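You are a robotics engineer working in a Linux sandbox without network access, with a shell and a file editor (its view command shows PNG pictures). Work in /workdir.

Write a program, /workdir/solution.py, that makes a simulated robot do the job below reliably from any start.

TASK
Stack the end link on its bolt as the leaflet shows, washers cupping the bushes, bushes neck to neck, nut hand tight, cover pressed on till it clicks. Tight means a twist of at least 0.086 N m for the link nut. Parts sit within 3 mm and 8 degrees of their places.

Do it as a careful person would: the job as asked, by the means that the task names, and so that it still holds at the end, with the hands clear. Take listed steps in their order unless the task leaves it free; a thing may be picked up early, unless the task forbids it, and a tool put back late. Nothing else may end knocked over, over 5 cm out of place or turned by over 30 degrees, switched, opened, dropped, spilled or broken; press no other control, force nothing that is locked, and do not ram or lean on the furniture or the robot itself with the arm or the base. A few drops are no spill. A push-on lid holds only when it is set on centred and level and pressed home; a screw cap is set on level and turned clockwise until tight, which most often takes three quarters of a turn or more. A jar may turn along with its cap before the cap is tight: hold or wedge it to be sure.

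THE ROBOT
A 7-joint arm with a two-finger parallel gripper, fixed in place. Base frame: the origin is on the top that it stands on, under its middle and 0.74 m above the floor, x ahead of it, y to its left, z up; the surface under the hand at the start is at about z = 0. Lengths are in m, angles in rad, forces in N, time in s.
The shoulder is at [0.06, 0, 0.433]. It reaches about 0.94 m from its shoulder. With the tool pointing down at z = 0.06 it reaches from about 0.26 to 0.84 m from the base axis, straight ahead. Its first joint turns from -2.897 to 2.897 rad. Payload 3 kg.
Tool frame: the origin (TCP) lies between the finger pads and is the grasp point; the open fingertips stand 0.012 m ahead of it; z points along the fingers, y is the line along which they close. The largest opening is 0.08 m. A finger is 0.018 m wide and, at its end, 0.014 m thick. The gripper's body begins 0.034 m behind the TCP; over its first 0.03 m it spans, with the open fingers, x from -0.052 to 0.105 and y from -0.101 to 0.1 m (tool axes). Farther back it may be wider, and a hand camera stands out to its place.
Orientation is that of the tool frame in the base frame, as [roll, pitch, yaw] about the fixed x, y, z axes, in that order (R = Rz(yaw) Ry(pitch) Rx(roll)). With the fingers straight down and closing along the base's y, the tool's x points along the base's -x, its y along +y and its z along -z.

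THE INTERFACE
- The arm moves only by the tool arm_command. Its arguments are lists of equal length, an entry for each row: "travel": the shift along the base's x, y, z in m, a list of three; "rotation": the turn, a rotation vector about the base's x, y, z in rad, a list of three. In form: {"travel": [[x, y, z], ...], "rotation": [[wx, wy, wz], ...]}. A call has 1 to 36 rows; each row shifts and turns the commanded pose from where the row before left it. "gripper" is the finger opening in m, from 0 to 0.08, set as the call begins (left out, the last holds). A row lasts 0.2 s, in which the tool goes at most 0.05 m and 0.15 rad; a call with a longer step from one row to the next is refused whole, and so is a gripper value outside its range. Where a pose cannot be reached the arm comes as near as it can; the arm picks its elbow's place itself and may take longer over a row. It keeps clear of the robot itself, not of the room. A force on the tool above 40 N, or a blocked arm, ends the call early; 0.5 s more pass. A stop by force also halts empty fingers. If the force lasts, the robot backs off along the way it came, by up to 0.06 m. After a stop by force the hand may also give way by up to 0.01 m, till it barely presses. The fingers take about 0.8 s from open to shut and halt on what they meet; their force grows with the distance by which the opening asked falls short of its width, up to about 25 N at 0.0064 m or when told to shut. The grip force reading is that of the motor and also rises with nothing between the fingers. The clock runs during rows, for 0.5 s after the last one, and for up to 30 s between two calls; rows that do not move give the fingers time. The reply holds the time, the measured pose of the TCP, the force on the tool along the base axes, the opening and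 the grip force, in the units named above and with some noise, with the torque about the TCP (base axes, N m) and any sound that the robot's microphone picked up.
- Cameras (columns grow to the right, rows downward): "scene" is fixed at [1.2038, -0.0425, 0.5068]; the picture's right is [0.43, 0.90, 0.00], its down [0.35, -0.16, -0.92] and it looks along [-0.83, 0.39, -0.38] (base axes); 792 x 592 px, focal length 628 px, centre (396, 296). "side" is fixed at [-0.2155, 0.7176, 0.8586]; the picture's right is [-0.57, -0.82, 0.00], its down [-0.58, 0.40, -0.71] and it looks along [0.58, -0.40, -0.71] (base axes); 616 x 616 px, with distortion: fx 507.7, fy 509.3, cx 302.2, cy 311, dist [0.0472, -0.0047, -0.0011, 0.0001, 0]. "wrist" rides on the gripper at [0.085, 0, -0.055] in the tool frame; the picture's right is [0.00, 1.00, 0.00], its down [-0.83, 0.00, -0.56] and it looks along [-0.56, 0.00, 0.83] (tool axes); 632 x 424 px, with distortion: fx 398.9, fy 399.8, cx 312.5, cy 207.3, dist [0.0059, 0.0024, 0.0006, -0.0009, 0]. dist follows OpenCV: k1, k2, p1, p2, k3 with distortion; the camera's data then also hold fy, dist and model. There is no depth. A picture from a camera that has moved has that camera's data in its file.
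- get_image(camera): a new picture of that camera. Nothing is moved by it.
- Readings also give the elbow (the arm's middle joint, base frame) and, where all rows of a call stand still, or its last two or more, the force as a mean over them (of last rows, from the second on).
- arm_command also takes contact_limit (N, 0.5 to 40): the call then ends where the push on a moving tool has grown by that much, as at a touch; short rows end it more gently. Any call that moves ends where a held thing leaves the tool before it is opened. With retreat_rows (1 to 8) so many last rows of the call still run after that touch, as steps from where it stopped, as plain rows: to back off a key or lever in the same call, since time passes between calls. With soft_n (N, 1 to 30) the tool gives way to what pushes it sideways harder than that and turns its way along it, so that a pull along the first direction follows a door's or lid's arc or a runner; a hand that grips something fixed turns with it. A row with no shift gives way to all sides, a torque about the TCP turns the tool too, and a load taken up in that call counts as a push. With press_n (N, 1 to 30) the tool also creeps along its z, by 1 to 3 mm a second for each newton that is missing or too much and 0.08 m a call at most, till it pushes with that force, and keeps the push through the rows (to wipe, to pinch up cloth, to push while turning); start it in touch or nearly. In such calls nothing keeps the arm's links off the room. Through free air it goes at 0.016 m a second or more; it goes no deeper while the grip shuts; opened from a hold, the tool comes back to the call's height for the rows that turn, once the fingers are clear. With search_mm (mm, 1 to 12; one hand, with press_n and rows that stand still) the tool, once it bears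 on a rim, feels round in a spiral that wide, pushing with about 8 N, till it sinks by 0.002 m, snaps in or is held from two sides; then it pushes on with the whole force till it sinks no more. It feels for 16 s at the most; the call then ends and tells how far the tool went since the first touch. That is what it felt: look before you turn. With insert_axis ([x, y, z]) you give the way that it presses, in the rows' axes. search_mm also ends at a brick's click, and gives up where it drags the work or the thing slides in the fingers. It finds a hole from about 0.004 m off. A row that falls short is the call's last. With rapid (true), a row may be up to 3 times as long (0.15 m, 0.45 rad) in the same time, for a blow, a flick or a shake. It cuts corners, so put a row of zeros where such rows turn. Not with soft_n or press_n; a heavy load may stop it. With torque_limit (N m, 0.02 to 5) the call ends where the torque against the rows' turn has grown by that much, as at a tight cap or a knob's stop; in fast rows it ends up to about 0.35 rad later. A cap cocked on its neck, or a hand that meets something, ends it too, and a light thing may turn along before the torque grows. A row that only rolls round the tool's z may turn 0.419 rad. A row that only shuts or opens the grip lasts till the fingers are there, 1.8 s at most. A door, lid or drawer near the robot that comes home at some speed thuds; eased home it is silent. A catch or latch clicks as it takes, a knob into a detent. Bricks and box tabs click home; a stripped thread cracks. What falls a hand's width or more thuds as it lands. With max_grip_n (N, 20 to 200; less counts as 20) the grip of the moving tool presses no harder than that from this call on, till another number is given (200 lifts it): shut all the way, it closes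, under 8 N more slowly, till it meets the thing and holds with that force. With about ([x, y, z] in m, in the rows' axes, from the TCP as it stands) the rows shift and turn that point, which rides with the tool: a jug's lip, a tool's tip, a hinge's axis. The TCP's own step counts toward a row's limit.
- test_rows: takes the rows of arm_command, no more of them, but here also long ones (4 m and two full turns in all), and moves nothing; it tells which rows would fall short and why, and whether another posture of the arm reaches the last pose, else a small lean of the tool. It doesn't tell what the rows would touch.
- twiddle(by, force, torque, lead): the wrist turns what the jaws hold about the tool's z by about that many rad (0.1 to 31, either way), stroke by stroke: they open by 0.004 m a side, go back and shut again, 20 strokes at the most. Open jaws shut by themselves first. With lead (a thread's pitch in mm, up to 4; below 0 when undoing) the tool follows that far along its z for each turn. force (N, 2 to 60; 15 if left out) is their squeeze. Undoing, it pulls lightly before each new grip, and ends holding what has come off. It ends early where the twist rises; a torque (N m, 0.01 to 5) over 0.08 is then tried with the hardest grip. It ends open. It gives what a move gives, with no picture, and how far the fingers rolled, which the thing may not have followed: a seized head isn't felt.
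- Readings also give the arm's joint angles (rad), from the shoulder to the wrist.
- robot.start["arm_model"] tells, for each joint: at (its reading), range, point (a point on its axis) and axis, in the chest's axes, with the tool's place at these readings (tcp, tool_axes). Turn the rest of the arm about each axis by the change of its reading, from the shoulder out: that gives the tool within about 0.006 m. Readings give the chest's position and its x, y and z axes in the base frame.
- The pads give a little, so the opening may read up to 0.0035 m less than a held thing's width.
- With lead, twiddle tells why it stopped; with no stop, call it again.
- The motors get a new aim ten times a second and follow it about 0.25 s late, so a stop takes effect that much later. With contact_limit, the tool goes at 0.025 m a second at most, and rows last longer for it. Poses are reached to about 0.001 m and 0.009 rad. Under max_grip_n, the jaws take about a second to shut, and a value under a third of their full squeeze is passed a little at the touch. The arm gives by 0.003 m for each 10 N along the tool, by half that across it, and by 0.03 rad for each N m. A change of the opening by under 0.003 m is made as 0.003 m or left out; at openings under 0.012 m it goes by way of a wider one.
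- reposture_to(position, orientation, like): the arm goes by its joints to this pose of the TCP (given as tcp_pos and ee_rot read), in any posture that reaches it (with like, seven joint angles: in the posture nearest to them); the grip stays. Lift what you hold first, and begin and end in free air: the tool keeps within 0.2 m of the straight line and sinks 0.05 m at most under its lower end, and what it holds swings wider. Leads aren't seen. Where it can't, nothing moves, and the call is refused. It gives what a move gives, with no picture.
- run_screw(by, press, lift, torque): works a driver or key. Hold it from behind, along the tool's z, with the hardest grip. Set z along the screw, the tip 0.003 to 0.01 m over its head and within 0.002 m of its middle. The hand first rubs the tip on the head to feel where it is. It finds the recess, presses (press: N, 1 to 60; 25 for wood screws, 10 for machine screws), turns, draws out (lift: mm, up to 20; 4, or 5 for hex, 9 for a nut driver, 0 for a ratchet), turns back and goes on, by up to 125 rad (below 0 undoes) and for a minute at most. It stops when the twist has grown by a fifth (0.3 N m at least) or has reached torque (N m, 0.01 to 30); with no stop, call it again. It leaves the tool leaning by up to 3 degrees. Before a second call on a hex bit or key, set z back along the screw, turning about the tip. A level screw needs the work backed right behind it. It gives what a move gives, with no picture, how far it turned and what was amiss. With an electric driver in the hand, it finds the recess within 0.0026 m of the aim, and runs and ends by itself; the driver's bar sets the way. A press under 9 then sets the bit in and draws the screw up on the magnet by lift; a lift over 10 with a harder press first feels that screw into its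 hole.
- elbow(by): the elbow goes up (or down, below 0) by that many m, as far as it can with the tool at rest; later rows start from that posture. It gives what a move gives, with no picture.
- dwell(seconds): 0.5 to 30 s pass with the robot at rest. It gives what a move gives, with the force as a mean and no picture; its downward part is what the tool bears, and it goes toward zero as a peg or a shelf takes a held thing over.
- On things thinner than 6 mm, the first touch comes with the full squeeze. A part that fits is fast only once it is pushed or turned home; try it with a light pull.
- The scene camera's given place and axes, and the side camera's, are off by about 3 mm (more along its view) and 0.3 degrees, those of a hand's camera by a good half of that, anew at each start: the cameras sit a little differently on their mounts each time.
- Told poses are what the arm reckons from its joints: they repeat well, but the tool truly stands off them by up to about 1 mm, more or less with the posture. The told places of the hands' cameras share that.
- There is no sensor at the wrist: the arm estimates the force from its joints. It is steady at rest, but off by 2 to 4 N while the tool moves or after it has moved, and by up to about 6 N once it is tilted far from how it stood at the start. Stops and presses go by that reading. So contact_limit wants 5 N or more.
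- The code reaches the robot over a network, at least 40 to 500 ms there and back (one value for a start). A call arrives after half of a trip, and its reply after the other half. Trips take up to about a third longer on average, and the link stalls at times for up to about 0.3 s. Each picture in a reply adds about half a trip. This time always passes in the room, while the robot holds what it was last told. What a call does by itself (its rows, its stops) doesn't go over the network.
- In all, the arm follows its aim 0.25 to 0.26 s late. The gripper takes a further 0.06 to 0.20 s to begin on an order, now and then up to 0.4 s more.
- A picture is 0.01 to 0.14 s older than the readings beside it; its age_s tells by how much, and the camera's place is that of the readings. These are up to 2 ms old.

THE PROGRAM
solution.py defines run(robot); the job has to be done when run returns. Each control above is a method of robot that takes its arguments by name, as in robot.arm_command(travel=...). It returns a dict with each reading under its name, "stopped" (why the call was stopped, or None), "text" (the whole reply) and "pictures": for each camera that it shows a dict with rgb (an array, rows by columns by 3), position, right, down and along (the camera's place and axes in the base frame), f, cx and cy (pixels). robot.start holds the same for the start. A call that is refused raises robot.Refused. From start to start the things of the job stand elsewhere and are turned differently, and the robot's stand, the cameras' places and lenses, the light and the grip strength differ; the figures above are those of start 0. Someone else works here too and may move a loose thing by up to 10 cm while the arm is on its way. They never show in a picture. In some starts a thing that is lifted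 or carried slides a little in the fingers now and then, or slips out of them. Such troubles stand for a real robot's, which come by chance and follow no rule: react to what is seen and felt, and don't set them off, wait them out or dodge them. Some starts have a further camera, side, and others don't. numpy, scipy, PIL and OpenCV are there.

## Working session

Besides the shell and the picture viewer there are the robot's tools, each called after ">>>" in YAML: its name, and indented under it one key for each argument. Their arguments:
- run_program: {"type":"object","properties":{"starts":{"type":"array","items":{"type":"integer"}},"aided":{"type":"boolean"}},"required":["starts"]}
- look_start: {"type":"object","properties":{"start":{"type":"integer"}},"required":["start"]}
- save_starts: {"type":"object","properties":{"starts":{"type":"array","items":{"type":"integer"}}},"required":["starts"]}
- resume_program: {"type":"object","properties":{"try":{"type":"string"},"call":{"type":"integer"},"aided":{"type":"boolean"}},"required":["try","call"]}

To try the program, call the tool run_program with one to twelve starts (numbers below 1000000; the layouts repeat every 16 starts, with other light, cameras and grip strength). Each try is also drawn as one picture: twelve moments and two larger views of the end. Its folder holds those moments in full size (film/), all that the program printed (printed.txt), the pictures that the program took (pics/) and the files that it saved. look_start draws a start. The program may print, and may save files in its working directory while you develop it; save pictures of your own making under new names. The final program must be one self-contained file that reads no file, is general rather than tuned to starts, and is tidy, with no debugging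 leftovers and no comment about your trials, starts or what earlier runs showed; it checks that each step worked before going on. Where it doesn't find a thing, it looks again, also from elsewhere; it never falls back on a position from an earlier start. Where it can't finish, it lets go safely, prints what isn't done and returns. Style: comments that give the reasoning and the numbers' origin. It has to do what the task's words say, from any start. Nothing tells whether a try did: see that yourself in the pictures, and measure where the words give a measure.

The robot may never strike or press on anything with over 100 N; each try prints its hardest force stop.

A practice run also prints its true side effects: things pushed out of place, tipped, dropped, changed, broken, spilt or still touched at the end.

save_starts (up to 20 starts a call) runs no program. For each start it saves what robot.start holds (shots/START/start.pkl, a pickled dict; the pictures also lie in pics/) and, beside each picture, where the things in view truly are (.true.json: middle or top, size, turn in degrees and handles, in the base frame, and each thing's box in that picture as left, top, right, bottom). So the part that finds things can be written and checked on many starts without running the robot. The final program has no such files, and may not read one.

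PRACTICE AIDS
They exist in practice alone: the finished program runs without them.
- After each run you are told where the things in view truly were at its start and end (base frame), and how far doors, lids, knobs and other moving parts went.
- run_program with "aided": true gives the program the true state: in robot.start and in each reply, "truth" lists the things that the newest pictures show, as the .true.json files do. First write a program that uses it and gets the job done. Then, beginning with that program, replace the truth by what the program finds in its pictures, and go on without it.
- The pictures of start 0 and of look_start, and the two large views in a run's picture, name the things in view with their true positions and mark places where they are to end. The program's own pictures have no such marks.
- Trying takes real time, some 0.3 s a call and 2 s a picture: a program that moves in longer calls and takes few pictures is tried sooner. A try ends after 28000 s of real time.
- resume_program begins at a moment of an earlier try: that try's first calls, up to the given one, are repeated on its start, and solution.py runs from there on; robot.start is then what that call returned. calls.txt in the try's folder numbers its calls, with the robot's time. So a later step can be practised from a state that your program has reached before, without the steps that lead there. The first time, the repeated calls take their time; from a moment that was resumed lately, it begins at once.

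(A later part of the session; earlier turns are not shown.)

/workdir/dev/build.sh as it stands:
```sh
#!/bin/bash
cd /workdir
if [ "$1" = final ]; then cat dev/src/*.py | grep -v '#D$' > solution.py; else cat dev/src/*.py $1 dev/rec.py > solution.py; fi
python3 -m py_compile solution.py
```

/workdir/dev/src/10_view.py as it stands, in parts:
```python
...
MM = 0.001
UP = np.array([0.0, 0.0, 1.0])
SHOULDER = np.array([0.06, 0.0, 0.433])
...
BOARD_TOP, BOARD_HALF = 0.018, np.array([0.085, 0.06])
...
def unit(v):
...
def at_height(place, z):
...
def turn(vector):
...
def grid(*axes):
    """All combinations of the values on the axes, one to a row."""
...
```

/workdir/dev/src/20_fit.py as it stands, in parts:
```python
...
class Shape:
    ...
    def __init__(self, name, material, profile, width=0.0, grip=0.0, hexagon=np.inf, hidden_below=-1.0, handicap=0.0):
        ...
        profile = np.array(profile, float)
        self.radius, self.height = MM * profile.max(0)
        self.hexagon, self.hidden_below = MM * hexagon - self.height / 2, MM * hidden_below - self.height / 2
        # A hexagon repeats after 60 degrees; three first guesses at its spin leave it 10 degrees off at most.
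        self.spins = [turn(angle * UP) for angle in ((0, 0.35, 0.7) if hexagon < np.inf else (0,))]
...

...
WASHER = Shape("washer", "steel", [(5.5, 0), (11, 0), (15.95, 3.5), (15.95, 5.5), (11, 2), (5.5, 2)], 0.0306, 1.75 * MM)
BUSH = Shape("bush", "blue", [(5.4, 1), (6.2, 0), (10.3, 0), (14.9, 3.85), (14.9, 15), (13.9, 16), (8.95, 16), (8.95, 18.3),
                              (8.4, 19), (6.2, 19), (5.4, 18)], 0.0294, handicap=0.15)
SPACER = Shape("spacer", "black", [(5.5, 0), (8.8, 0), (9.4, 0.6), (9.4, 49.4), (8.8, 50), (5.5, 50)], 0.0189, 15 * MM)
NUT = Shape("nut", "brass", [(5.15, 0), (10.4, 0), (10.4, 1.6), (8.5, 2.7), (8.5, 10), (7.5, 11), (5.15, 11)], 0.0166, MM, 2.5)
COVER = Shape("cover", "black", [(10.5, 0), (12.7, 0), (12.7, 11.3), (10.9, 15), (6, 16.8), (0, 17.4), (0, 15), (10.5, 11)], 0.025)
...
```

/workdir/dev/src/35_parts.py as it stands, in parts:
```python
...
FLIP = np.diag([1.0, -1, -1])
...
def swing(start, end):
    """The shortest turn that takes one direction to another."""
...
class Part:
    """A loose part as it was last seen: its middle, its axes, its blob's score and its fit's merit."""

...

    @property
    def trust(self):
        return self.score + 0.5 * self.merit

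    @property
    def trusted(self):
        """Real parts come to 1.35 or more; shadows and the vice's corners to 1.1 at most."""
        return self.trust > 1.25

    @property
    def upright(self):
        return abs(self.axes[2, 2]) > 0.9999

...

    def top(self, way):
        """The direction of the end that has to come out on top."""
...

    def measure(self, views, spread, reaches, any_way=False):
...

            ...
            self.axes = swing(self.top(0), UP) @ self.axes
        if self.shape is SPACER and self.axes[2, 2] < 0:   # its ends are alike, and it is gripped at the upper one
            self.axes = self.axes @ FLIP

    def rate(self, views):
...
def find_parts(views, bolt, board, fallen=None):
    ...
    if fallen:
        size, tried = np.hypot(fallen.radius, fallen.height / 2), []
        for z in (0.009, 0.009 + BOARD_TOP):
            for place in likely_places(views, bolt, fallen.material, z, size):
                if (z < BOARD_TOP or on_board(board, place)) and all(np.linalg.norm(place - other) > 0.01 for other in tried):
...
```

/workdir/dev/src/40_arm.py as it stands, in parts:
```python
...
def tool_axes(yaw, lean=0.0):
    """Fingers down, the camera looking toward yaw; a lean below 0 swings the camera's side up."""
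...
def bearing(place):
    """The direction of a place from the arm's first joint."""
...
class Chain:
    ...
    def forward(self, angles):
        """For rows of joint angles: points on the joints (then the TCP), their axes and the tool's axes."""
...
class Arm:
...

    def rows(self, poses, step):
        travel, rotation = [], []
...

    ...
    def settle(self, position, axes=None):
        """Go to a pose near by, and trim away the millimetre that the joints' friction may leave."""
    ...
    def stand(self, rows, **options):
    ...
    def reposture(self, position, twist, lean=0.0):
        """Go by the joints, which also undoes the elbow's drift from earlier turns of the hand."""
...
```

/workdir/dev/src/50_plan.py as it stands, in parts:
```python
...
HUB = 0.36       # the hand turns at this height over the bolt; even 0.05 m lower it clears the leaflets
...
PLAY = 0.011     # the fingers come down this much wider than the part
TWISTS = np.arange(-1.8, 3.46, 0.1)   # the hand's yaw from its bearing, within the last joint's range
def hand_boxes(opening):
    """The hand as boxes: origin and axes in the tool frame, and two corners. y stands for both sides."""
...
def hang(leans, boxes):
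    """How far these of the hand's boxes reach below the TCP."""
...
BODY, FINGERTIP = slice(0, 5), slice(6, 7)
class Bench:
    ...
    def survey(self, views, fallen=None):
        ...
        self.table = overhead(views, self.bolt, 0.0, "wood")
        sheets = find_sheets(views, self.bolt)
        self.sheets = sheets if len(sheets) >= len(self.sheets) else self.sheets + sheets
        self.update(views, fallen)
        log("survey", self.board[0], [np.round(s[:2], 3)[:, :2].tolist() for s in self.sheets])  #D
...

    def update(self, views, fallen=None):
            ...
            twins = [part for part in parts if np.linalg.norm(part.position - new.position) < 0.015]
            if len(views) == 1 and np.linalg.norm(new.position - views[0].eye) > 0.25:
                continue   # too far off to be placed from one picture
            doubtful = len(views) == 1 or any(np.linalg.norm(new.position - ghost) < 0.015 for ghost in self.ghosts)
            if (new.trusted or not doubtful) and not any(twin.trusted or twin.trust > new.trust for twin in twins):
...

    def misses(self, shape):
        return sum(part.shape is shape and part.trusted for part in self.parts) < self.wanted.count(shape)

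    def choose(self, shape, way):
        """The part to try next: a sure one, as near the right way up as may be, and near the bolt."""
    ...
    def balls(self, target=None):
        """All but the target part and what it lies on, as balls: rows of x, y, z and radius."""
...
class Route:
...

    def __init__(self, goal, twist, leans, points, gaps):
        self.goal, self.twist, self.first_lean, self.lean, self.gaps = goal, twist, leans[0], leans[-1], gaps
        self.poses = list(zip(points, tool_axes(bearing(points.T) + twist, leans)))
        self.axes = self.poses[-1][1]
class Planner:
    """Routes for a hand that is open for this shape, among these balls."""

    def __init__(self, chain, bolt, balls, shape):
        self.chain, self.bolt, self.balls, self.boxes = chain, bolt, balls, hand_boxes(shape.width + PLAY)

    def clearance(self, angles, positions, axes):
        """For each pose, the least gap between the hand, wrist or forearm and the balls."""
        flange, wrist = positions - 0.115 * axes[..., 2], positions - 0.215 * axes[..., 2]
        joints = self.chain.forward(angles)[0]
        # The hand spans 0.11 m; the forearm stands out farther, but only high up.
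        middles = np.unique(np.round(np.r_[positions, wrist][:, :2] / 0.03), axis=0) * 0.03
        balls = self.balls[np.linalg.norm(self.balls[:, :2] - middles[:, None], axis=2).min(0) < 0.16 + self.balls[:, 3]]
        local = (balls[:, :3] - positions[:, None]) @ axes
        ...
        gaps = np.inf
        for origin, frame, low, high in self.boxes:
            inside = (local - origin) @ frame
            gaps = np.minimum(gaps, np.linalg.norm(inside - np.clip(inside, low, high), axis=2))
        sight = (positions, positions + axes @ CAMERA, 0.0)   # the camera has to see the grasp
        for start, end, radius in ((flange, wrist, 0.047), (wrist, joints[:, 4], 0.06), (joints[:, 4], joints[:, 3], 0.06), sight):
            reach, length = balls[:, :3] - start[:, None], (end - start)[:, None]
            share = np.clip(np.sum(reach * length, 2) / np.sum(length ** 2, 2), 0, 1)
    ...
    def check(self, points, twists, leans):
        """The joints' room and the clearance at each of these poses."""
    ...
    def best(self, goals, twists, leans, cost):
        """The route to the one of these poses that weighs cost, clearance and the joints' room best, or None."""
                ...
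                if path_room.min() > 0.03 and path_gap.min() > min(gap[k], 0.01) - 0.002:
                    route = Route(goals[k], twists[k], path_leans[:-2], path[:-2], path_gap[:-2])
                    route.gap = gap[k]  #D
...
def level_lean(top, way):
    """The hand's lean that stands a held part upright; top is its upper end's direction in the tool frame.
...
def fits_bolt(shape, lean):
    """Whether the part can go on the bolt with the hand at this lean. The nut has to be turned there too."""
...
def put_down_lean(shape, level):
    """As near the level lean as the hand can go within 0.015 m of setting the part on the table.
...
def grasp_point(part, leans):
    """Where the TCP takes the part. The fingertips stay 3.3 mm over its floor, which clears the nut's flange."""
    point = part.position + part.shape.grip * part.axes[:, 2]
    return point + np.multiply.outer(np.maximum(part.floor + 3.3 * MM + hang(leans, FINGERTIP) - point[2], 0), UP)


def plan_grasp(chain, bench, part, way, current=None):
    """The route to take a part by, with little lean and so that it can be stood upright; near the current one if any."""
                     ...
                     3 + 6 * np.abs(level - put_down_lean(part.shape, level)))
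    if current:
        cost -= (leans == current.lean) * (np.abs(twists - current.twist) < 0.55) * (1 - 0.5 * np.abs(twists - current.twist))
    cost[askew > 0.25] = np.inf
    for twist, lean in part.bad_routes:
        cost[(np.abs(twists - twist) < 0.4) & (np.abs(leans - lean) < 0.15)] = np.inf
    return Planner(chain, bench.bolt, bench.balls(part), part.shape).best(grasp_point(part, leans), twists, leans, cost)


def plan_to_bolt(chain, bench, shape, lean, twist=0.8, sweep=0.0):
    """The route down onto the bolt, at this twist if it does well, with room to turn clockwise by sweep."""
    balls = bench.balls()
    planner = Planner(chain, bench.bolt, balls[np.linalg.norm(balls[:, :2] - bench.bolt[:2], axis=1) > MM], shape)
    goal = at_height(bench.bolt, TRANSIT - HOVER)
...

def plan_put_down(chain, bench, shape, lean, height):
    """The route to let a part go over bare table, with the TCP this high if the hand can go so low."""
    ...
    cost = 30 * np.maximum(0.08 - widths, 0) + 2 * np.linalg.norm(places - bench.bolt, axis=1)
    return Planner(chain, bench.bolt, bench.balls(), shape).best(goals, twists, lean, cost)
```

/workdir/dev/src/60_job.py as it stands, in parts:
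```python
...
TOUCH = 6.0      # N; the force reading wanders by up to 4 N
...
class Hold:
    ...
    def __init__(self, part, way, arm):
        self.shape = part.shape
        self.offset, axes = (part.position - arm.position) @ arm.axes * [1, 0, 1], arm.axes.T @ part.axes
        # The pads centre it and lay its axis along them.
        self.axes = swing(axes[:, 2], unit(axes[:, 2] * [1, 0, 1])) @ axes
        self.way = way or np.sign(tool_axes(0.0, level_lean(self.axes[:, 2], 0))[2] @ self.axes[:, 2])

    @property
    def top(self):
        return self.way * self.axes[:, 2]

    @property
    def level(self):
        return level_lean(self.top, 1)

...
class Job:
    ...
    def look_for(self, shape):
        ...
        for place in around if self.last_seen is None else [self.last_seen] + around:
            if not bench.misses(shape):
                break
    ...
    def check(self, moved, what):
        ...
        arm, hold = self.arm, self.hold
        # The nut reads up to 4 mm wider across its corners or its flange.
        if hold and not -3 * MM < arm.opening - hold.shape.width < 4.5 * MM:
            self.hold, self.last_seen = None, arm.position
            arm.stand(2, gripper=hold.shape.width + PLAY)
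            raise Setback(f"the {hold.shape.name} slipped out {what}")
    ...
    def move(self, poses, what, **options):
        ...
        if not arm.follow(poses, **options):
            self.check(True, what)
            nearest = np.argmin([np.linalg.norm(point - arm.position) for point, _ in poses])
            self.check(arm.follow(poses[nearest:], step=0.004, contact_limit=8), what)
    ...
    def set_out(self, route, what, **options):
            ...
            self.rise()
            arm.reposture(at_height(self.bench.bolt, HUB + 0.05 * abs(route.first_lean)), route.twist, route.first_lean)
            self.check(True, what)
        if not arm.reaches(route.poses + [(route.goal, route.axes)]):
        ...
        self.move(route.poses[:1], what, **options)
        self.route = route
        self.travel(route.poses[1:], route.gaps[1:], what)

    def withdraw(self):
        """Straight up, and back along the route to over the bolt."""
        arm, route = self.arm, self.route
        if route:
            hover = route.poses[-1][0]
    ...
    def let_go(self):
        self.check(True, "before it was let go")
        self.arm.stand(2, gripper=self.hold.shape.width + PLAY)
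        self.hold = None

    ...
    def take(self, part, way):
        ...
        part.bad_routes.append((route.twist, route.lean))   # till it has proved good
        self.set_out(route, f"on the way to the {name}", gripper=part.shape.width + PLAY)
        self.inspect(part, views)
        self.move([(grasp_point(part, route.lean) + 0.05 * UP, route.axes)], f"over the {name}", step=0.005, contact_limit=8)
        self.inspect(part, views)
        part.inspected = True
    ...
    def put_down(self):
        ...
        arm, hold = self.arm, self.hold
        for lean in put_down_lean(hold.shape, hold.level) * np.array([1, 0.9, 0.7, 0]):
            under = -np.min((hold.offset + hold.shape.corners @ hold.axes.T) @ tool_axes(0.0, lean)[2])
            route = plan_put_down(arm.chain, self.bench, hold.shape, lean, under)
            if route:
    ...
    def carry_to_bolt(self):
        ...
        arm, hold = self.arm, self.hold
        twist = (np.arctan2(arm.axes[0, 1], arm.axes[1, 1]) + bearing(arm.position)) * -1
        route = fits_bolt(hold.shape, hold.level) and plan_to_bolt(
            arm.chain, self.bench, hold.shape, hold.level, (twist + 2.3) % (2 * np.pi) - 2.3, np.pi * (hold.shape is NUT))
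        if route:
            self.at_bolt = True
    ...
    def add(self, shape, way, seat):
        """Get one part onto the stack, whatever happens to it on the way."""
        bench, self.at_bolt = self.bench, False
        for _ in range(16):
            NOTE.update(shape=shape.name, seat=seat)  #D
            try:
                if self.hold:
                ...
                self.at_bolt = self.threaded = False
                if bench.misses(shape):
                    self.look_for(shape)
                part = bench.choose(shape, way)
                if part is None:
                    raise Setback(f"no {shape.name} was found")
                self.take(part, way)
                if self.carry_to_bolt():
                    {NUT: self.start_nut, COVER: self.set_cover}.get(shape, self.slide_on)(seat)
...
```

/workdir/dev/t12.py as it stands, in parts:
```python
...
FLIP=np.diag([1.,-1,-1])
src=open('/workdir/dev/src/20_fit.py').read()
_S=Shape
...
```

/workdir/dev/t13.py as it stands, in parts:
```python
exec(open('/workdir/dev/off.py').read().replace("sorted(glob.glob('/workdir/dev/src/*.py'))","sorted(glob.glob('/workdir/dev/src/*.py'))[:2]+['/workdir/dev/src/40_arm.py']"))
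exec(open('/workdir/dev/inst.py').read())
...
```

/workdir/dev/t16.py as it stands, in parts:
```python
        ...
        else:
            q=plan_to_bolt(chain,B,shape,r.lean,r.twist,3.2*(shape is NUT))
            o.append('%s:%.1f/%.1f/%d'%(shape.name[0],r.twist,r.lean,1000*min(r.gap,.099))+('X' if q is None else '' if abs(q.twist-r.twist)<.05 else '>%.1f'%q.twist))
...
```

```bash
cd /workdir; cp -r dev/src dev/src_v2
python3 - <<'E'
import re
def sub(f,a,b,n=1):
    s=open(f).read(); assert s.count(a)>=1,(f,a); assert n!=1 or s.count(a)==1,(f,a,s.count(a)); open(f,'w').write(s.replace(a,b))
P='dev/src/50_plan.py'; J='dev/src/60_job.py'; Q='dev/src/35_parts.py'; A='dev/src/40_arm.py'
# parts
sub(Q,'''        if self.shape is SPACER and self.axes[2, 2] < 0:   # its ends are alike, and it is gripped at the upper one
            self.axes = self.axes @ FLIP
''','')
sub(Q,'''    def top(self, way):''','''    @property
    def grip_point(self):
        """The spacer's ends are alike: it is taken at the upper one, or in the middle when it lies."""
        return self.position + self.shape.grip * self.axes[:, 2] * (self.axes[2, 2] if self.shape is SPACER else 1)

    def hides(self, other, view):
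        """Whether the other part is only this one, seen again along the same ray."""
        aside = np.linalg.norm(np.cross(self.position - view.eye, unit(other.position - view.eye)))
        return other.shape.material == self.shape.material and aside < self.shape.span / 2

    def top(self, way):''')
sub('dev/src/20_fit.py','''        self.radius, self.height = MM * profile.max(0)
''','''        self.radius, self.height = MM * profile.max(0)
        self.span = np.hypot(2 * self.radius, self.height)
''')
sub(Q,'''        size, tried = np.hypot(fallen.radius, fallen.height / 2), []
''','''        tried = []
''')
sub(Q,'fallen.material, z, size):','fallen.material, z, fallen.span / 2):')
# arm
sub(A,'''    def rows(self, poses, step):''','''    @property
    def twist(self):
        """The hand's yaw from its bearing, as the last joint has it."""
        yaw = np.arctan2(-self.axes[0, 1], self.axes[1, 1])
        return (yaw - bearing(self.position) + 2.3) % (2 * np.pi) - 2.3

    def rows(self, poses, step):''')
# bench
sub(P,'''        sheets = find_sheets(views, self.bolt)
        self.sheets = sheets if len(sheets) >= len(self.sheets) else self.sheets + sheets
''','''        for start, end, back in find_sheets(views, self.bolt):
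            # The first survey has the most views, so a leaflet that still stands in its plane keeps its ends.
            if all(np.abs((np.array([start, end]) - old) @ old_back).max() > 0.012 for old, _, old_back in self.sheets):
                self.sheets.append((start, end, back))
''')
sub(P,'''            if len(views) == 1 and np.linalg.norm(new.position - views[0].eye) > 0.25:
                continue   # too far off to be placed from one picture
''','''            if len(views) == 1 and (np.linalg.norm(new.position - views[0].eye) > 0.25
                                    or any(part.trusted and part.hides(new, views[0]) for part in parts)):
                continue   # one picture can't place it
''')
sub(P,'''    def misses(self, shape):
        return sum(part.shape is shape and part.trusted for part in self.parts) < self.wanted.count(shape)
''','''    def missing(self, shape):
        return max(self.wanted.count(shape) - sum(part.shape is shape and part.trusted for part in self.parts), 0)
''')
sub(P,'''    def __init__(self, goal, twist, leans, points, gaps):
        self.goal, self.twist, self.first_lean, self.lean, self.gaps = goal, twist, leans[0], leans[-1], gaps
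''','''    def __init__(self, goal, twist, leans, points, gaps, opening):
        self.goal, self.twist, self.gaps, self.opening = goal, twist, gaps, opening
        self.first_lean, self.lean = leans[0], leans[-1]
''')
sub(P,'''    """Routes for a hand that is open for this shape, among these balls."""

    def __init__(self, chain, bolt, balls, shape):
        self.chain, self.bolt, self.balls, self.boxes = chain, bolt, balls, hand_boxes(shape.width + PLAY)
''','''    """Routes among these balls, for a hand that is open for a thing of this width."""

    def __init__(self, chain, bolt, balls, width):
        self.chain, self.bolt, self.balls, self.opening = chain, bolt, balls, width + PLAY
''')
sub(P,'''        flange, wrist = positions - 0.115 * axes[..., 2], positions - 0.215 * axes[..., 2]
        joints = self.chain.forward(angles)[0]
        # The hand spans 0.11 m; the forearm stands out farther, but only high up.
        middles = np.unique(np.round(np.r_[positions, wrist][:, :2] / 0.03), axis=0) * 0.03
''','''        joints, joint_axes, _ = self.chain.forward(angles)
        flange, neck = positions - 0.115 * axes[..., 2], positions - 0.215 * axes[..., 2]
        # The forearm meets the wrist from one side, 0.08 m along the sixth joint's axis.
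        elbow, wrist, forearm = joints[:, 3], joints[:, 5], joints[:, 5] + 0.08 * joint_axes[:, 5]
        middles = np.unique(np.round(np.r_[positions, neck, forearm][:, :2] / 0.03), axis=0) * 0.03   # the hand spans 0.11 m
''')
sub(P,'for origin, frame, low, high in self.boxes:\n            inside','for origin, frame, low, high in hand_boxes(self.opening):\n            inside')
sub(P,'''        for start, end, radius in ((flange, wrist, 0.047), (wrist, joints[:, 4], 0.06), (joints[:, 4], joints[:, 3], 0.06), sight):
''','''        for start, end, radius in ((flange, neck, 0.047), (neck, wrist, 0.06), (wrist, forearm, 0.06),
                                   (wrist, elbow, 0.06), (forearm, elbow, 0.055), sight):
''')
sub(P,'path[:-2], path_gap[:-2])','path[:-2], path_gap[:-2], self.opening)')
sub(P,'''    point = part.position + part.shape.grip * part.axes[:, 2]
    return point + np.multiply.outer(np.maximum(part.floor + 3.3 * MM + hang(leans, FINGERTIP) - point[2], 0), UP)
''','''    lowest = part.floor + 3.3 * MM + hang(leans, FINGERTIP)
    return part.grip_point + np.multiply.outer(np.maximum(lowest - part.grip_point[2], 0), UP)


def favour(part, twists, leans, current):
    """A cost that rules out the ways that failed on this part, and keeps to the current route if it can."""
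    cost = np.zeros(len(twists))
    if current:
        cost -= (leans == current.lean) * (np.abs(twists - current.twist) < 0.55) * (1 - 0.5 * np.abs(twists - current.twist))
    for twist, lean in part.bad_routes:
        cost[(np.abs(twists - twist) < 0.4) & (np.abs(leans - lean) < 0.15)] = np.inf
    return cost
''')
sub(P,'''    if current:
        cost -= (leans == current.lean) * (np.abs(twists - current.twist) < 0.55) * (1 - 0.5 * np.abs(twists - current.twist))
    cost[askew > 0.25] = np.inf
    for twist, lean in part.bad_routes:
        cost[(np.abs(twists - twist) < 0.4) & (np.abs(leans - lean) < 0.15)] = np.inf
    return Planner(chain, bench.bolt, bench.balls(part), part.shape).best(grasp_point(part, leans), twists, leans, cost)
''','''    cost = np.where(askew > 0.25, np.inf, cost + favour(part, twists, leans, current))
    route = Planner(chain, bench.bolt, bench.balls(part), part.shape.width).best(grasp_point(part, leans), twists, leans, cost)
    return route or plan_any_grasp(chain, bench, part, current)


def plan_any_grasp(chain, bench, part, current):
    """For a part that has rolled against something: take it by its ends, off centre or with the very fingertips."""
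    twists, leans, asides, lifts = grid(TWISTS[::2], np.r_[-9, -7, -5, -3, 0, 3, 4.5, 6] / 10, [-1, 0, 1], [0, 0.5, 1]).T
    axes, goals = tool_axes(bearing(part.position) + twists, leans), grasp_point(part, leans)
    askew = np.abs(axes[..., 1] @ part.axes[:, 2])
    # The fingertips have to pass its middle by 3 mm, or to cover 9 mm of its flat ends.
    highest = part.position[2] + 0.009 + (askew > 0.95) * (part.shape.radius - 0.006)
    goals += 0.006 * asides[:, None] * unit(axes[..., 0] * [1, 1, 0]) + np.outer(lifts * np.maximum(highest - goals[:, 2], 0), UP)
    cost = np.abs(leans) + 0.3 * np.abs(asides) + 0.5 * lifts + 8 * askew * np.sqrt(np.abs(1 - askew ** 2))
    planner = Planner(chain, bench.bolt, bench.balls(part), part.shape.span - 0.003)
    return planner.best(goals, twists, leans, cost + favour(part, twists, leans, current))
''')
sub(P,'axis=1) > MM], shape)','axis=1) > MM], shape.width)')
sub(P,'def plan_put_down(chain, bench, shape, lean, height):','def plan_put_down(chain, bench, width, lean, height):')
sub(P,'bench.balls(), shape).best','bench.balls(), width).best')
# job
sub(J,'''        self.shape = part.shape
        self.offset, axes = (part.position - arm.position) @ arm.axes * [1, 0, 1], arm.axes.T @ part.axes
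        # The pads centre it and lay its axis along them.
        self.axes = swing(axes[:, 2], unit(axes[:, 2] * [1, 0, 1])) @ axes
        self.way = way or np.sign(tool_axes(0.0, level_lean(self.axes[:, 2], 0))[2] @ self.axes[:, 2])
''','''        self.shape = part.shape
        self.offset, self.axes = (part.position - arm.position) @ arm.axes * [1, 0, 1], arm.axes.T @ part.axes
        self.square = abs(self.axes[1, 2]) < 0.3
        if self.square:   # the pads lay its axis along them
            self.axes = swing(self.axes[:, 2], unit(self.axes[:, 2] * [1, 0, 1])) @ self.axes
        self.way = way or np.sign(tool_axes(0.0, level_lean(self.axes[:, 2], 0))[2] @ self.axes[:, 2])

    def fills(self, opening):
        """Whether this reading suits the part. The nut reads up to 4 mm wider across its corners or its flange."""
        if self.square:
            return -3 * MM < opening - self.shape.width < 4.5 * MM
        return max(min(self.shape.height, self.shape.width) - 4 * MM, MM) < opening < self.shape.span + MM
''')
sub(J,'''            if not bench.misses(shape):''','''            if not bench.missing(shape):''')
sub(J,'''        # The nut reads up to 4 mm wider across its corners or its flange.
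        if hold and not -3 * MM < arm.opening - hold.shape.width < 4.5 * MM:
            self.hold, self.last_seen = None, arm.position
''','''        if hold and not hold.fills(arm.opening):
            self.hold, self.last_seen = None, arm.position
            self.at_bolt |= np.linalg.norm((arm.position - self.bench.bolt)[:2]) < 0.02
''')
sub(J,'''            self.check(True, what)
            nearest =''','''            self.check("blocked" not in arm.reply["stopped"], what)
            nearest =''')
sub(J,'''            arm.reposture(at_height(self.bench.bolt, HUB + 0.05 * abs(route.first_lean)), route.twist, route.first_lean)
''','''            hub = at_height(self.bench.bolt, HUB + 0.05 * abs(route.first_lean))
            try:
                arm.reposture(hub, route.twist, route.first_lean)
            except arm.robot.Refused:
                # Too much in one go: turn the hand upright, and let the next rows bring the lean.
                for twist in np.linspace(arm.twist, route.twist, 3):
                    arm.reposture(hub, twist)
''')
sub(J,'''        self.arm.stand(2, gripper=self.hold.shape.width + PLAY)
        self.hold = None''','''        self.arm.stand(2, gripper=self.arm.opening + PLAY)
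        self.hold = None''')
sub(J,'''        self.set_out(route, f"on the way to the {name}", gripper=part.shape.width + PLAY)
        self.inspect(part, views)
        self.move([(grasp_point(part, route.lean) + 0.05 * UP, route.axes)], f"over the {name}", step=0.005, contact_limit=8)
''','''        aside = route.goal - grasp_point(part, route.lean)
        self.set_out(route, f"on the way to the {name}", gripper=route.opening)
        self.inspect(part, views)
        self.move([(grasp_point(part, route.lean) + aside + 0.05 * UP, route.axes)], f"over the {name}", step=0.005, contact_limit=8)
''')
sub(J,'''        self.route = route
        part.bad_routes.append((route.twist, route.lean))
        self.move([(route.goal + 0.05 * UP, route.axes), (route.goal, route.axes)], f"going down to the {name}", step=0.005, contact_limit=TOUCH)
        self.inspect(part, views)
        arm.settle(grasp_point(part, route.lean))
        if part.position[2] + part.shape.grip * part.axes[2, 2] < part.floor + 0.0055:
''','''        self.route, aside = route, route.goal - grasp_point(part, route.lean)
        part.bad_routes.append((route.twist, route.lean))
        self.move([(route.goal + height * UP, route.axes) for height in (0.05, 0)], f"going down to the {name}",
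                  step=0.005, contact_limit=TOUCH, gripper=route.opening)
        self.inspect(part, views)
        arm.settle(grasp_point(part, route.lean) + aside)
        if part.grip_point[2] < part.floor + 0.0055:
''')
sub(J,'''        for lean in put_down_lean(hold.shape, hold.level) * np.array([1, 0.9, 0.7, 0]):''','''        for lean in put_down_lean(hold.shape, hold.level) * np.array([1, 0.9, 0.7, 0]) if hold.square else [0.0]:''')
sub(J,'plan_put_down(arm.chain, self.bench, hold.shape, lean, under)','plan_put_down(arm.chain, self.bench, arm.opening, lean, under)')
sub(J,'''        twist = (np.arctan2(arm.axes[0, 1], arm.axes[1, 1]) + bearing(arm.position)) * -1
        route = fits_bolt(hold.shape, hold.level) and plan_to_bolt(
            arm.chain, self.bench, hold.shape, hold.level, (twist + 2.3) % (2 * np.pi) - 2.3, np.pi * (hold.shape is NUT))
''','''        route = hold.square and fits_bolt(hold.shape, hold.level) and plan_to_bolt(
            arm.chain, self.bench, hold.shape, hold.level, arm.twist, np.pi * (hold.shape is NUT))
''')
sub(J,'''        bench, self.at_bolt = self.bench, False
        for _ in range(16):
''','''        bench, self.at_bolt = self.bench, False
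        unfound, vain_searches = 0, 0
        for _ in range(16):
''')
sub(J,'''                if bench.misses(shape):
                    self.look_for(shape)
                part = bench.choose(shape, way)
                if part is None:
                    raise Setback(f"no {shape.name} was found")
                self.take(part, way)
''','''                if bench.missing(shape) > unfound or not bench.choose(shape, way):
                    self.look_for(shape)
                    unfound = bench.missing(shape)
                part = bench.choose(shape, way)
                if part is None:
                    self.reason, vain_searches = f"no {shape.name} was found", vain_searches + 1
                    if vain_searches == 2:
                        break
                    continue
                self.take(part, way)
''')
E
grep -n "misses" dev/src/*.py; sed -i 's/3.2\*(shape is NUT))/3.2*(shape is NUT))/' dev/t16.py; time python3 dev/t16.py
```

```text
32 8s w:0.5/0.0/18 b:0.5/0.0/10 b:0.8/0.2/18 w:1.1/0.0/19 s:0.8/0.0/49 w:0.2/0.0/17 b:1.1/0.0/18 b:0.8/0.0/71 w:0.8/0.0/19 n:0.7/0.0/47>1.4 c:0.8/0.0/62
34 7s w:1.1/0.0/17 b:1.2/0.0/20 b:0.8/0.0/31 w:1.7/0.0/20 s:0.8/0.0/21 w:1.0/0.0/19 b:2.1/0.0/19 b:0.8/0.0/19 w:1.3/0.0/18 n:2.0/0.0/19 c:0.8/-0.1/29
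35 6s w:1.8/0.0/19 b:0.6/0.0/16 b:0.8/-0.1/18 w:0.3/0.0/19 s:0.8/0.0/52 w:0.2/0.0/17 b:0.7/0.0/19 b:0.3/0.3/30 w:1.5/0.0/19 n:1.4/0.0/43 c:-1.0/-0.4/6
36 6s w:0.8/0.0/19 b:2.3/0.3/18 b:0.6/0.0/23 w:0.2/0.0/18 s:0.8/0.0/39 w:3.0/-0.4/11>2.9 b:0.3/0.0/25 b:0.8/0.0/57 w:2.7/-0.4/20 n:1.4/0.0/24 c:1.3/0.0/22
37 8s w:0.2/0.0/18 b:1.3/0.2/1 b:0.6/0.0/20 w:0.3/0.0/17 s:1.0/0.0/15 w:0.5/0.0/16 b:0.8/0.0/39 b:0.8/0.0/29 w:0.5/0.0/19 n:-0.9/0.3/-1>3.4 c:0.8/0.0/97
39 7s w:1.2/0.0/17 b:1.0/0.0/19 b:0.3/-0.1/42 w:0.7/0.0/17 s:0.8/0.0/24 w:1.2/0.0/17 b:0.7/-0.2/24 b:0.8/-0.1/25 w:0.8/0.0/17 n:0.3/-0.2/27>1.4 c:2.1/-0.9/2
40 6s w:0.8/0.0/16 b:1.3/0.0/15 b:0.8/0.0/19 w:0.4/0.0/19 s:-0.1/0.0/19 w:0.8/0.0/18 b:3.4/0.5/18 b:0.8/0.0/71 w:0.7/0.0/18 n:0.5/0.0/25>1.4 c:0.8/0.0/71
41 8s w:0.9/0.0/17 b:2.9/0.3/11 b:-0.1/-0.1/20 w:0.4/0.0/18 s:0.8/0.0/54 w:1.6/0.0/16 b:1.4/-0.1/20 b:0.8/0.0/26 w:1.7/0.0/19 n:3.3/-0.3/15>1.4 c:0.8/0.0/28
42 11s w:0.6/0.0/18 b:0.8/0.0/29 b:0.4/-0.2/20 w:1.0/-0.1/18 s:0.0/0.0/19 w:0.1/-0.1/18 b:0.8/0.0/24 b:0.8/0.0/62 w:2.1/-0.2/16 n:1.4/0.0/16 c:0.2/0.5/18
43 7s w:1.5/0.0/16 b:-0.6/0.0/21 b:0.8/0.0/35 w:0.8/0.0/18 s:1.2/0.0/21 w:0.4/0.0/17 b:0.8/0.0/40 b:-1.3/-0.2/19 w:1.4/0.0/16 n:0.2/0.0/37>1.4 c:0.9/-0.2/20
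45 7s w:-0.1/0.0/18 b:1.1/-0.1/25 b:2.6/-0.1/5 w:2.7/0.0/14 s:0.8/0.0/13 w:2.7/0.0/18 b:0.8/0.0/31 b:0.8/0.0/69 w:0.5/0.0/19 n:0.5/0.0/27>1.4 c:0.8/0.0/99
47 9s w:1.1/0.0/17 b:1.6/0.0/19 b:0.4/0.0/22 w:1.0/0.0/18 s:2.1/0.2/19 w:0.8/0.0/16 b:0.8/-0.1/35 b:0.8/0.0/27 w:-0.1/0.0/18 n:1.8/0.0/14 c:0.8/0.0/61
48 8s w:0.2/0.0/17 b:0.5/0.0/9 b:0.8/0.2/18 w:1.3/0.0/17 s:0.8/0.0/49 w:0.2/0.0/17 b:1.1/0.0/17 b:0.8/0.0/70 w:0.8/0.0/19 n:0.7/0.0/48>1.4 c:0.8/0.0/61
51 6s w:2.3/0.0/18 b:0.6/0.0/15 b:0.8/-0.1/18 w:0.0/0.0/17 s:0.8/0.0/53 w:-0.1/0.0/16 b:0.7/0.0/18 b:0.4/0.3/31 w:0.3/0.0/18 n:0.3/0.0/23>1.4 c:-1.0/-0.8/7
53 9s w:0.9/0.0/16 b:1.3/0.2/3 b:0.6/0.0/20 w:0.7/0.0/18 s:1.0/0.0/15 w:0.7/0.0/16 b:0.8/0.0/40 b:0.8/0.0/32 w:1.0/0.0/19 n:-0.4/0.3/1>3.4 c:0.8/0.0/97
55 7s w:2.0/0.0/19 b:1.0/0.0/19 b:0.7/-0.1/18 w:0.7/0.0/19 s:0.8/0.0/24 w:1.0/0.0/18 b:0.8/-0.2/27 b:0.8/-0.1/29 w:1.0/0.0/19 n:0.8/-0.1/38>1.4 c:2.1/-0.9/3
real	2m1.156s
user	1m55.200s
sys	0m4.841s
```

```bash
cd /workdir; cat > dev/t21.py <<'E'
exec(open('/workdir/dev/t16.py').read().split("if __name__")[0])
rng=np.random.default_rng(int(sys.argv[1]))
_any=plan_any_grasp; used=[0]
def plan_any_grasp(*a): used[0]=1; return _any(*a)
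def lying(shape,ax): return swing(UP,ax)
res={}
for st,B in benches():
  if st>47: break
  for kind in ('sheet','board','plate','onplate','jaw'):
    shape=[BUSH,BUSH,SPACER,WASHER,NUT,COVER][rng.integers(6)]
    side=rng.random()<(0 if shape is WASHER else 1 if shape is SPACER else .6)
    floor=0
    if kind=='sheet':
        s,e,back=B.sheets[rng.integers(len(B.sheets))]; p=s+(e-s)*rng.random(); n=-back
    else:
        mid,ax,half={'board':(B.board[0],B.board[1],BOARD_HALF),'plate':(B.bolt,B.vice_axes,[.06,.032]),'onplate':(B.bolt,B.vice_axes,[.033,.024]),'jaw':(B.bolt,B.vice_axes,[.06,.032])}[kind]
        k=0 if kind=='onplate' else 1 if kind=='jaw' else rng.integers(2); sg=rng.choice([-1,1]); n=ax[:,k]*sg
        p=mid+n*half[k]+ax[:,1-k]*rng.uniform(-1,1)*half[1-k]*(.5 if kind=='jaw' else 1); floor=.01*(kind=='onplate')
    axes=swing(UP,turn(rng.normal()*.3*UP)@np.cross(n,UP)*rng.choice([-1,1])) if side else (np.eye(3) if rng.random()<.5 else FLIP)
    c=shape.corners@axes.T
    pos=at_height(p+n*(-(c@n).min()+.001),floor-c[:,2].min())
    P=Part(shape,pos,axes); P.score,P.merit,P.inspected=1,2,True
    keep=B.parts; B.parts=[q for q in keep if np.linalg.norm(q.position-pos)>.04 and rng.random()<.6]+[P]; B.stack_top=rng.uniform(.034,.17)
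    used[0]=0; t=time.time(); r=plan_grasp(chain,B,P,1 if shape is not SPACER else 0); B.parts=keep
    o='NONE' if r is None else 'any' if used[0] else 'ok'
    res.setdefault(kind,[]).append(o)
    if o!='ok': print(st,kind,shape.name,'side' if side else 'face',pos,'r %.2f'%np.linalg.norm((pos-SHOULDER)[:2]),'bolt %.3f'%np.linalg.norm((pos-B.bolt)[:2]),o,r and '%.1f/%.1f/%d'%(r.twist,r.lean,r.gap*1000),'%.0fs'%(time.time()-t),flush=True)
print({k:{o:v.count(o) for o in set(v)} for k,v in res.items()})
E
(python3 dev/t21.py 1 > /tmp/a1.txt & python3 dev/t21.py 2 > /tmp/a2.txt; wait); cat /tmp/a1.txt /tmp/a2.txt
```

```text
32 sheet spacer side [0.767 0.463 0.009] r 0.84 bolt 0.362 NONE None 0s
32 board bush side [0.324 0.332 0.015] r 0.42 bolt 0.132 any 0.4/0.0/10 2s
32 jaw spacer side [0.468 0.237 0.009] r 0.47 bolt 0.056 any 0.6/0.5/2 2s
34 sheet bush side [ 0.3   -0.329  0.015] r 0.41 bolt 0.403 any 0.4/0.5/11 1s
34 plate spacer side [ 0.392 -0.004  0.009] r 0.33 bolt 0.078 any 0.6/0.5/9 1s
34 jaw nut side [0.48  0.008 0.01 ] r 0.42 bolt 0.044 any 2.2/0.5/6 1s
35 sheet washer face [ 0.201 -0.084  0.003] r 0.16 bolt 0.346 any -0.6/-0.9/1 1s
35 board bush side [ 0.177 -0.278  0.015] r 0.30 bolt 0.322 any -0.6/0.0/7 1s
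35 plate bush side [ 0.423 -0.256  0.015] r 0.44 bolt 0.076 any 0.6/0.0/11 1s
35 jaw bush side [ 0.496 -0.211  0.015] r 0.48 bolt 0.049 any 1.8/-0.7/2 2s
36 sheet nut side [0.836 0.158 0.01 ] r 0.79 bolt 0.277 any 2.0/-0.7/3 1s
36 plate bush side [0.607 0.208 0.015] r 0.59 bolt 0.077 any 3.0/0.0/9 1s
37 sheet spacer side [0.426 0.402 0.009] r 0.54 bolt 0.178 any 0.6/0.3/7 2s
37 board nut side [0.361 0.256 0.01 ] r 0.39 bolt 0.140 any -1.2/0.0/4 2s
37 jaw cover side [0.519 0.195 0.013] r 0.50 bolt 0.050 any 1.4/0.3/8 1s
39 board bush side [0.657 0.176 0.015] r 0.62 bolt 0.246 any 2.2/-0.3/10 1s
39 plate bush side [0.501 0.1   0.015] r 0.45 bolt 0.077 any 0.4/-0.7/12 1s
39 jaw spacer side [0.408 0.073 0.009] r 0.36 bolt 0.053 any 1.8/-0.5/3 1s
40 sheet spacer side [ 0.148 -0.492  0.009] r 0.50 bolt 0.324 any 2.4/-0.9/4 1s
40 board cover side [ 0.735 -0.204  0.013] r 0.71 bolt 0.345 any 1.2/0.3/4 1s
40 plate nut side [ 0.472 -0.289  0.01 ] r 0.50 bolt 0.072 any 0.8/-0.7/7 1s
40 jaw nut side [ 0.374 -0.332  0.01 ] r 0.46 bolt 0.050 any 2.6/0.5/4 1s
41 sheet spacer side [0.794 0.372 0.009] r 0.82 bolt 0.324 NONE None 0s
41 board nut side [0.249 0.196 0.01 ] r 0.27 bolt 0.254 any 1.0/-0.3/0 1s
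41 plate spacer side [0.506 0.193 0.009] r 0.49 bolt 0.048 any 1.4/0.5/3 2s
41 onplate cover side [0.545 0.23  0.023] r 0.54 bolt 0.048 any 2.8/0.5/3 2s
41 jaw spacer side [0.486 0.289 0.009] r 0.51 bolt 0.050 NONE None 2s
42 sheet spacer side [0.75  0.415 0.009] r 0.81 bolt 0.306 any 0.4/0.3/2 1s
42 board nut side [0.376 0.12  0.01 ] r 0.34 bolt 0.172 any 2.6/-0.3/4 1s
42 onplate cover side [0.549 0.253 0.023] r 0.55 bolt 0.050 any 2.6/0.5/5 2s
43 sheet bush side [ 0.467 -0.175  0.015] r 0.44 bolt 0.294 any 2.4/-0.7/15 1s
43 board bush side [0.775 0.36  0.015] r 0.80 bolt 0.352 any 2.6/-0.5/7 0s
43 plate spacer side [0.45  0.078 0.009] r 0.40 bolt 0.081 any 0.8/0.0/3 1s
43 onplate spacer side [0.505 0.068 0.019] r 0.45 bolt 0.049 any 0.8/0.5/8 2s
43 jaw bush side [0.469 0.128 0.015] r 0.43 bolt 0.056 any -1.4/0.0/6 1s
45 sheet nut face [0.109 0.499 0.005] r 0.50 bolt 0.320 any 0.0/0.3/0 2s
45 board bush side [0.199 0.291 0.015] r 0.32 bolt 0.153 any 1.6/0.3/9 1s
45 onplate bush side [0.301 0.268 0.025] r 0.36 bolt 0.055 any 2.4/-0.9/13 1s
{'sheet': {'ok': 2, 'NONE': 2, 'any': 8}, 'board': {'ok': 3, 'any': 9}, 'plate': {'ok': 5, 'any': 7}, 'onplate': {'ok': 8, 'any': 4}, 'jaw': {'ok': 4, 'NONE': 1, 'any': 7}}
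32 sheet cover side [0.208 0.433 0.013] r 0.46 bolt 0.281 any 0.0/0.3/4 2s
32 plate spacer side [0.451 0.241 0.009] r 0.46 bolt 0.048 any 1.2/0.5/5 2s
32 jaw spacer side [0.449 0.239 0.009] r 0.46 bolt 0.050 any -1.8/-0.9/4 1s
34 board bush side [0.548 0.241 0.015] r 0.54 bolt 0.219 any 1.4/0.3/3 1s
34 onplate bush side [0.476 0.091 0.025] r 0.43 bolt 0.053 any 0.8/-0.9/17 1s
35 onplate cover side [ 0.546 -0.284  0.023] r 0.56 bolt 0.053 any 3.4/0.3/12 1s
35 jaw cover side [ 0.491 -0.306  0.013] r 0.53 bolt 0.047 any 2.4/0.3/7 1s
36 board bush face [0.878 0.289 0.009] r 0.87 bolt 0.349 NONE None 0s
36 plate bush side [0.518 0.081 0.015] r 0.46 bolt 0.078 any 0.6/0.0/11 1s
36 onplate bush side [0.537 0.1   0.025] r 0.49 bolt 0.053 any 0.6/0.5/8 1s
36 jaw spacer side [0.53  0.188 0.009] r 0.51 bolt 0.050 any 1.8/-0.9/8 1s
37 plate nut side [0.514 0.197 0.01 ] r 0.50 bolt 0.045 any 1.4/0.5/5 1s
37 onplate spacer side [0.547 0.235 0.019] r 0.54 bolt 0.047 any 2.6/0.5/3 2s
37 jaw nut side [0.494 0.283 0.01 ] r 0.52 bolt 0.043 any 0.8/-0.3/0 2s
39 board spacer side [0.679 0.284 0.009] r 0.68 bolt 0.332 any 0.4/0.3/3 1s
39 plate spacer side [ 0.415 -0.031  0.009] r 0.36 bolt 0.082 any 1.2/0.0/14 1s
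39 jaw spacer side [0.48  0.007 0.009] r 0.42 bolt 0.046 any 2.2/0.3/1 2s
40 sheet spacer side [ 0.167 -0.505  0.009] r 0.52 bolt 0.318 NONE None 2s
40 board spacer side [ 0.77  -0.22   0.009] r 0.74 bolt 0.377 any 1.2/0.0/3 0s
40 plate bush side [ 0.476 -0.276  0.015] r 0.50 bolt 0.077 any 0.6/-0.7/15 1s
40 jaw cover side [ 0.385 -0.335  0.013] r 0.47 bolt 0.049 any 2.4/0.5/8 1s
41 sheet spacer side [0.233 0.386 0.009] r 0.42 bolt 0.303 any 0.6/0.3/2 1s
41 onplate spacer side [0.551 0.256 0.019] r 0.55 bolt 0.055 any 3.4/0.5/9 2s
41 jaw cover side [0.48  0.194 0.013] r 0.46 bolt 0.049 any -1.6/-0.3/2 1s
42 board nut side [0.392 0.173 0.01 ] r 0.37 bolt 0.127 any 2.2/-0.5/2 2s
42 plate spacer side [0.56  0.284 0.009] r 0.57 bolt 0.074 any 1.0/-0.3/-2 2s
43 sheet bush side [ 0.477 -0.169  0.015] r 0.45 bolt 0.287 any 2.2/-0.7/10 2s
43 board bush side [0.784 0.311 0.015] r 0.79 bolt 0.328 any 2.8/-0.7/4 1s
43 plate spacer side [0.529 0.05  0.009] r 0.47 bolt 0.064 any 2.4/0.0/8 2s
43 onplate spacer side [0.478 0.084 0.019] r 0.43 bolt 0.054 any 0.4/0.5/17 2s
45 board cover side [0.074 0.266 0.013] r 0.27 bolt 0.278 any -0.6/-0.7/-1 1s
45 plate bush side [0.308 0.243 0.015] r 0.35 bolt 0.064 any 0.8/0.0/16 1s
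45 onplate nut face [0.307 0.291 0.015] r 0.38 bolt 0.044 any 2.6/0.0/-1 2s
45 jaw nut side [0.325 0.248 0.01 ] r 0.36 bolt 0.050 any 0.6/0.5/5 1s
47 plate spacer side [0.312 0.377 0.009] r 0.45 bolt 0.074 any 0.6/0.0/7 1s
47 onplate bush side [0.29  0.498 0.025] r 0.55 bolt 0.049 any 0.6/-0.9/8 1s
47 jaw spacer side [0.244 0.433 0.009] r 0.47 bolt 0.050 any 1.8/-0.9/5 1s
{'sheet': {'ok': 8, 'any': 3, 'NONE': 1}, 'board': {'ok': 5, 'any': 6, 'NONE': 1}, 'plate': {'ok': 3, 'any': 9}, 'onplate': {'ok': 4, 'any': 8}, 'jaw': {'ok': 3, 'any': 9}}
```

```bash
cd /workdir; dev/build.sh; grep -c "DROPS" solution.py; grep -n "def plan_any_grasp\|def missing\|def fills" solution.py; python3 -m pyflakes solution.py 2>/dev/null | head
```

```text
0
817:    def missing(self, shape):
1015:def plan_any_grasp(chain, bench, part, current):
1074:    def fills(self, opening):
```

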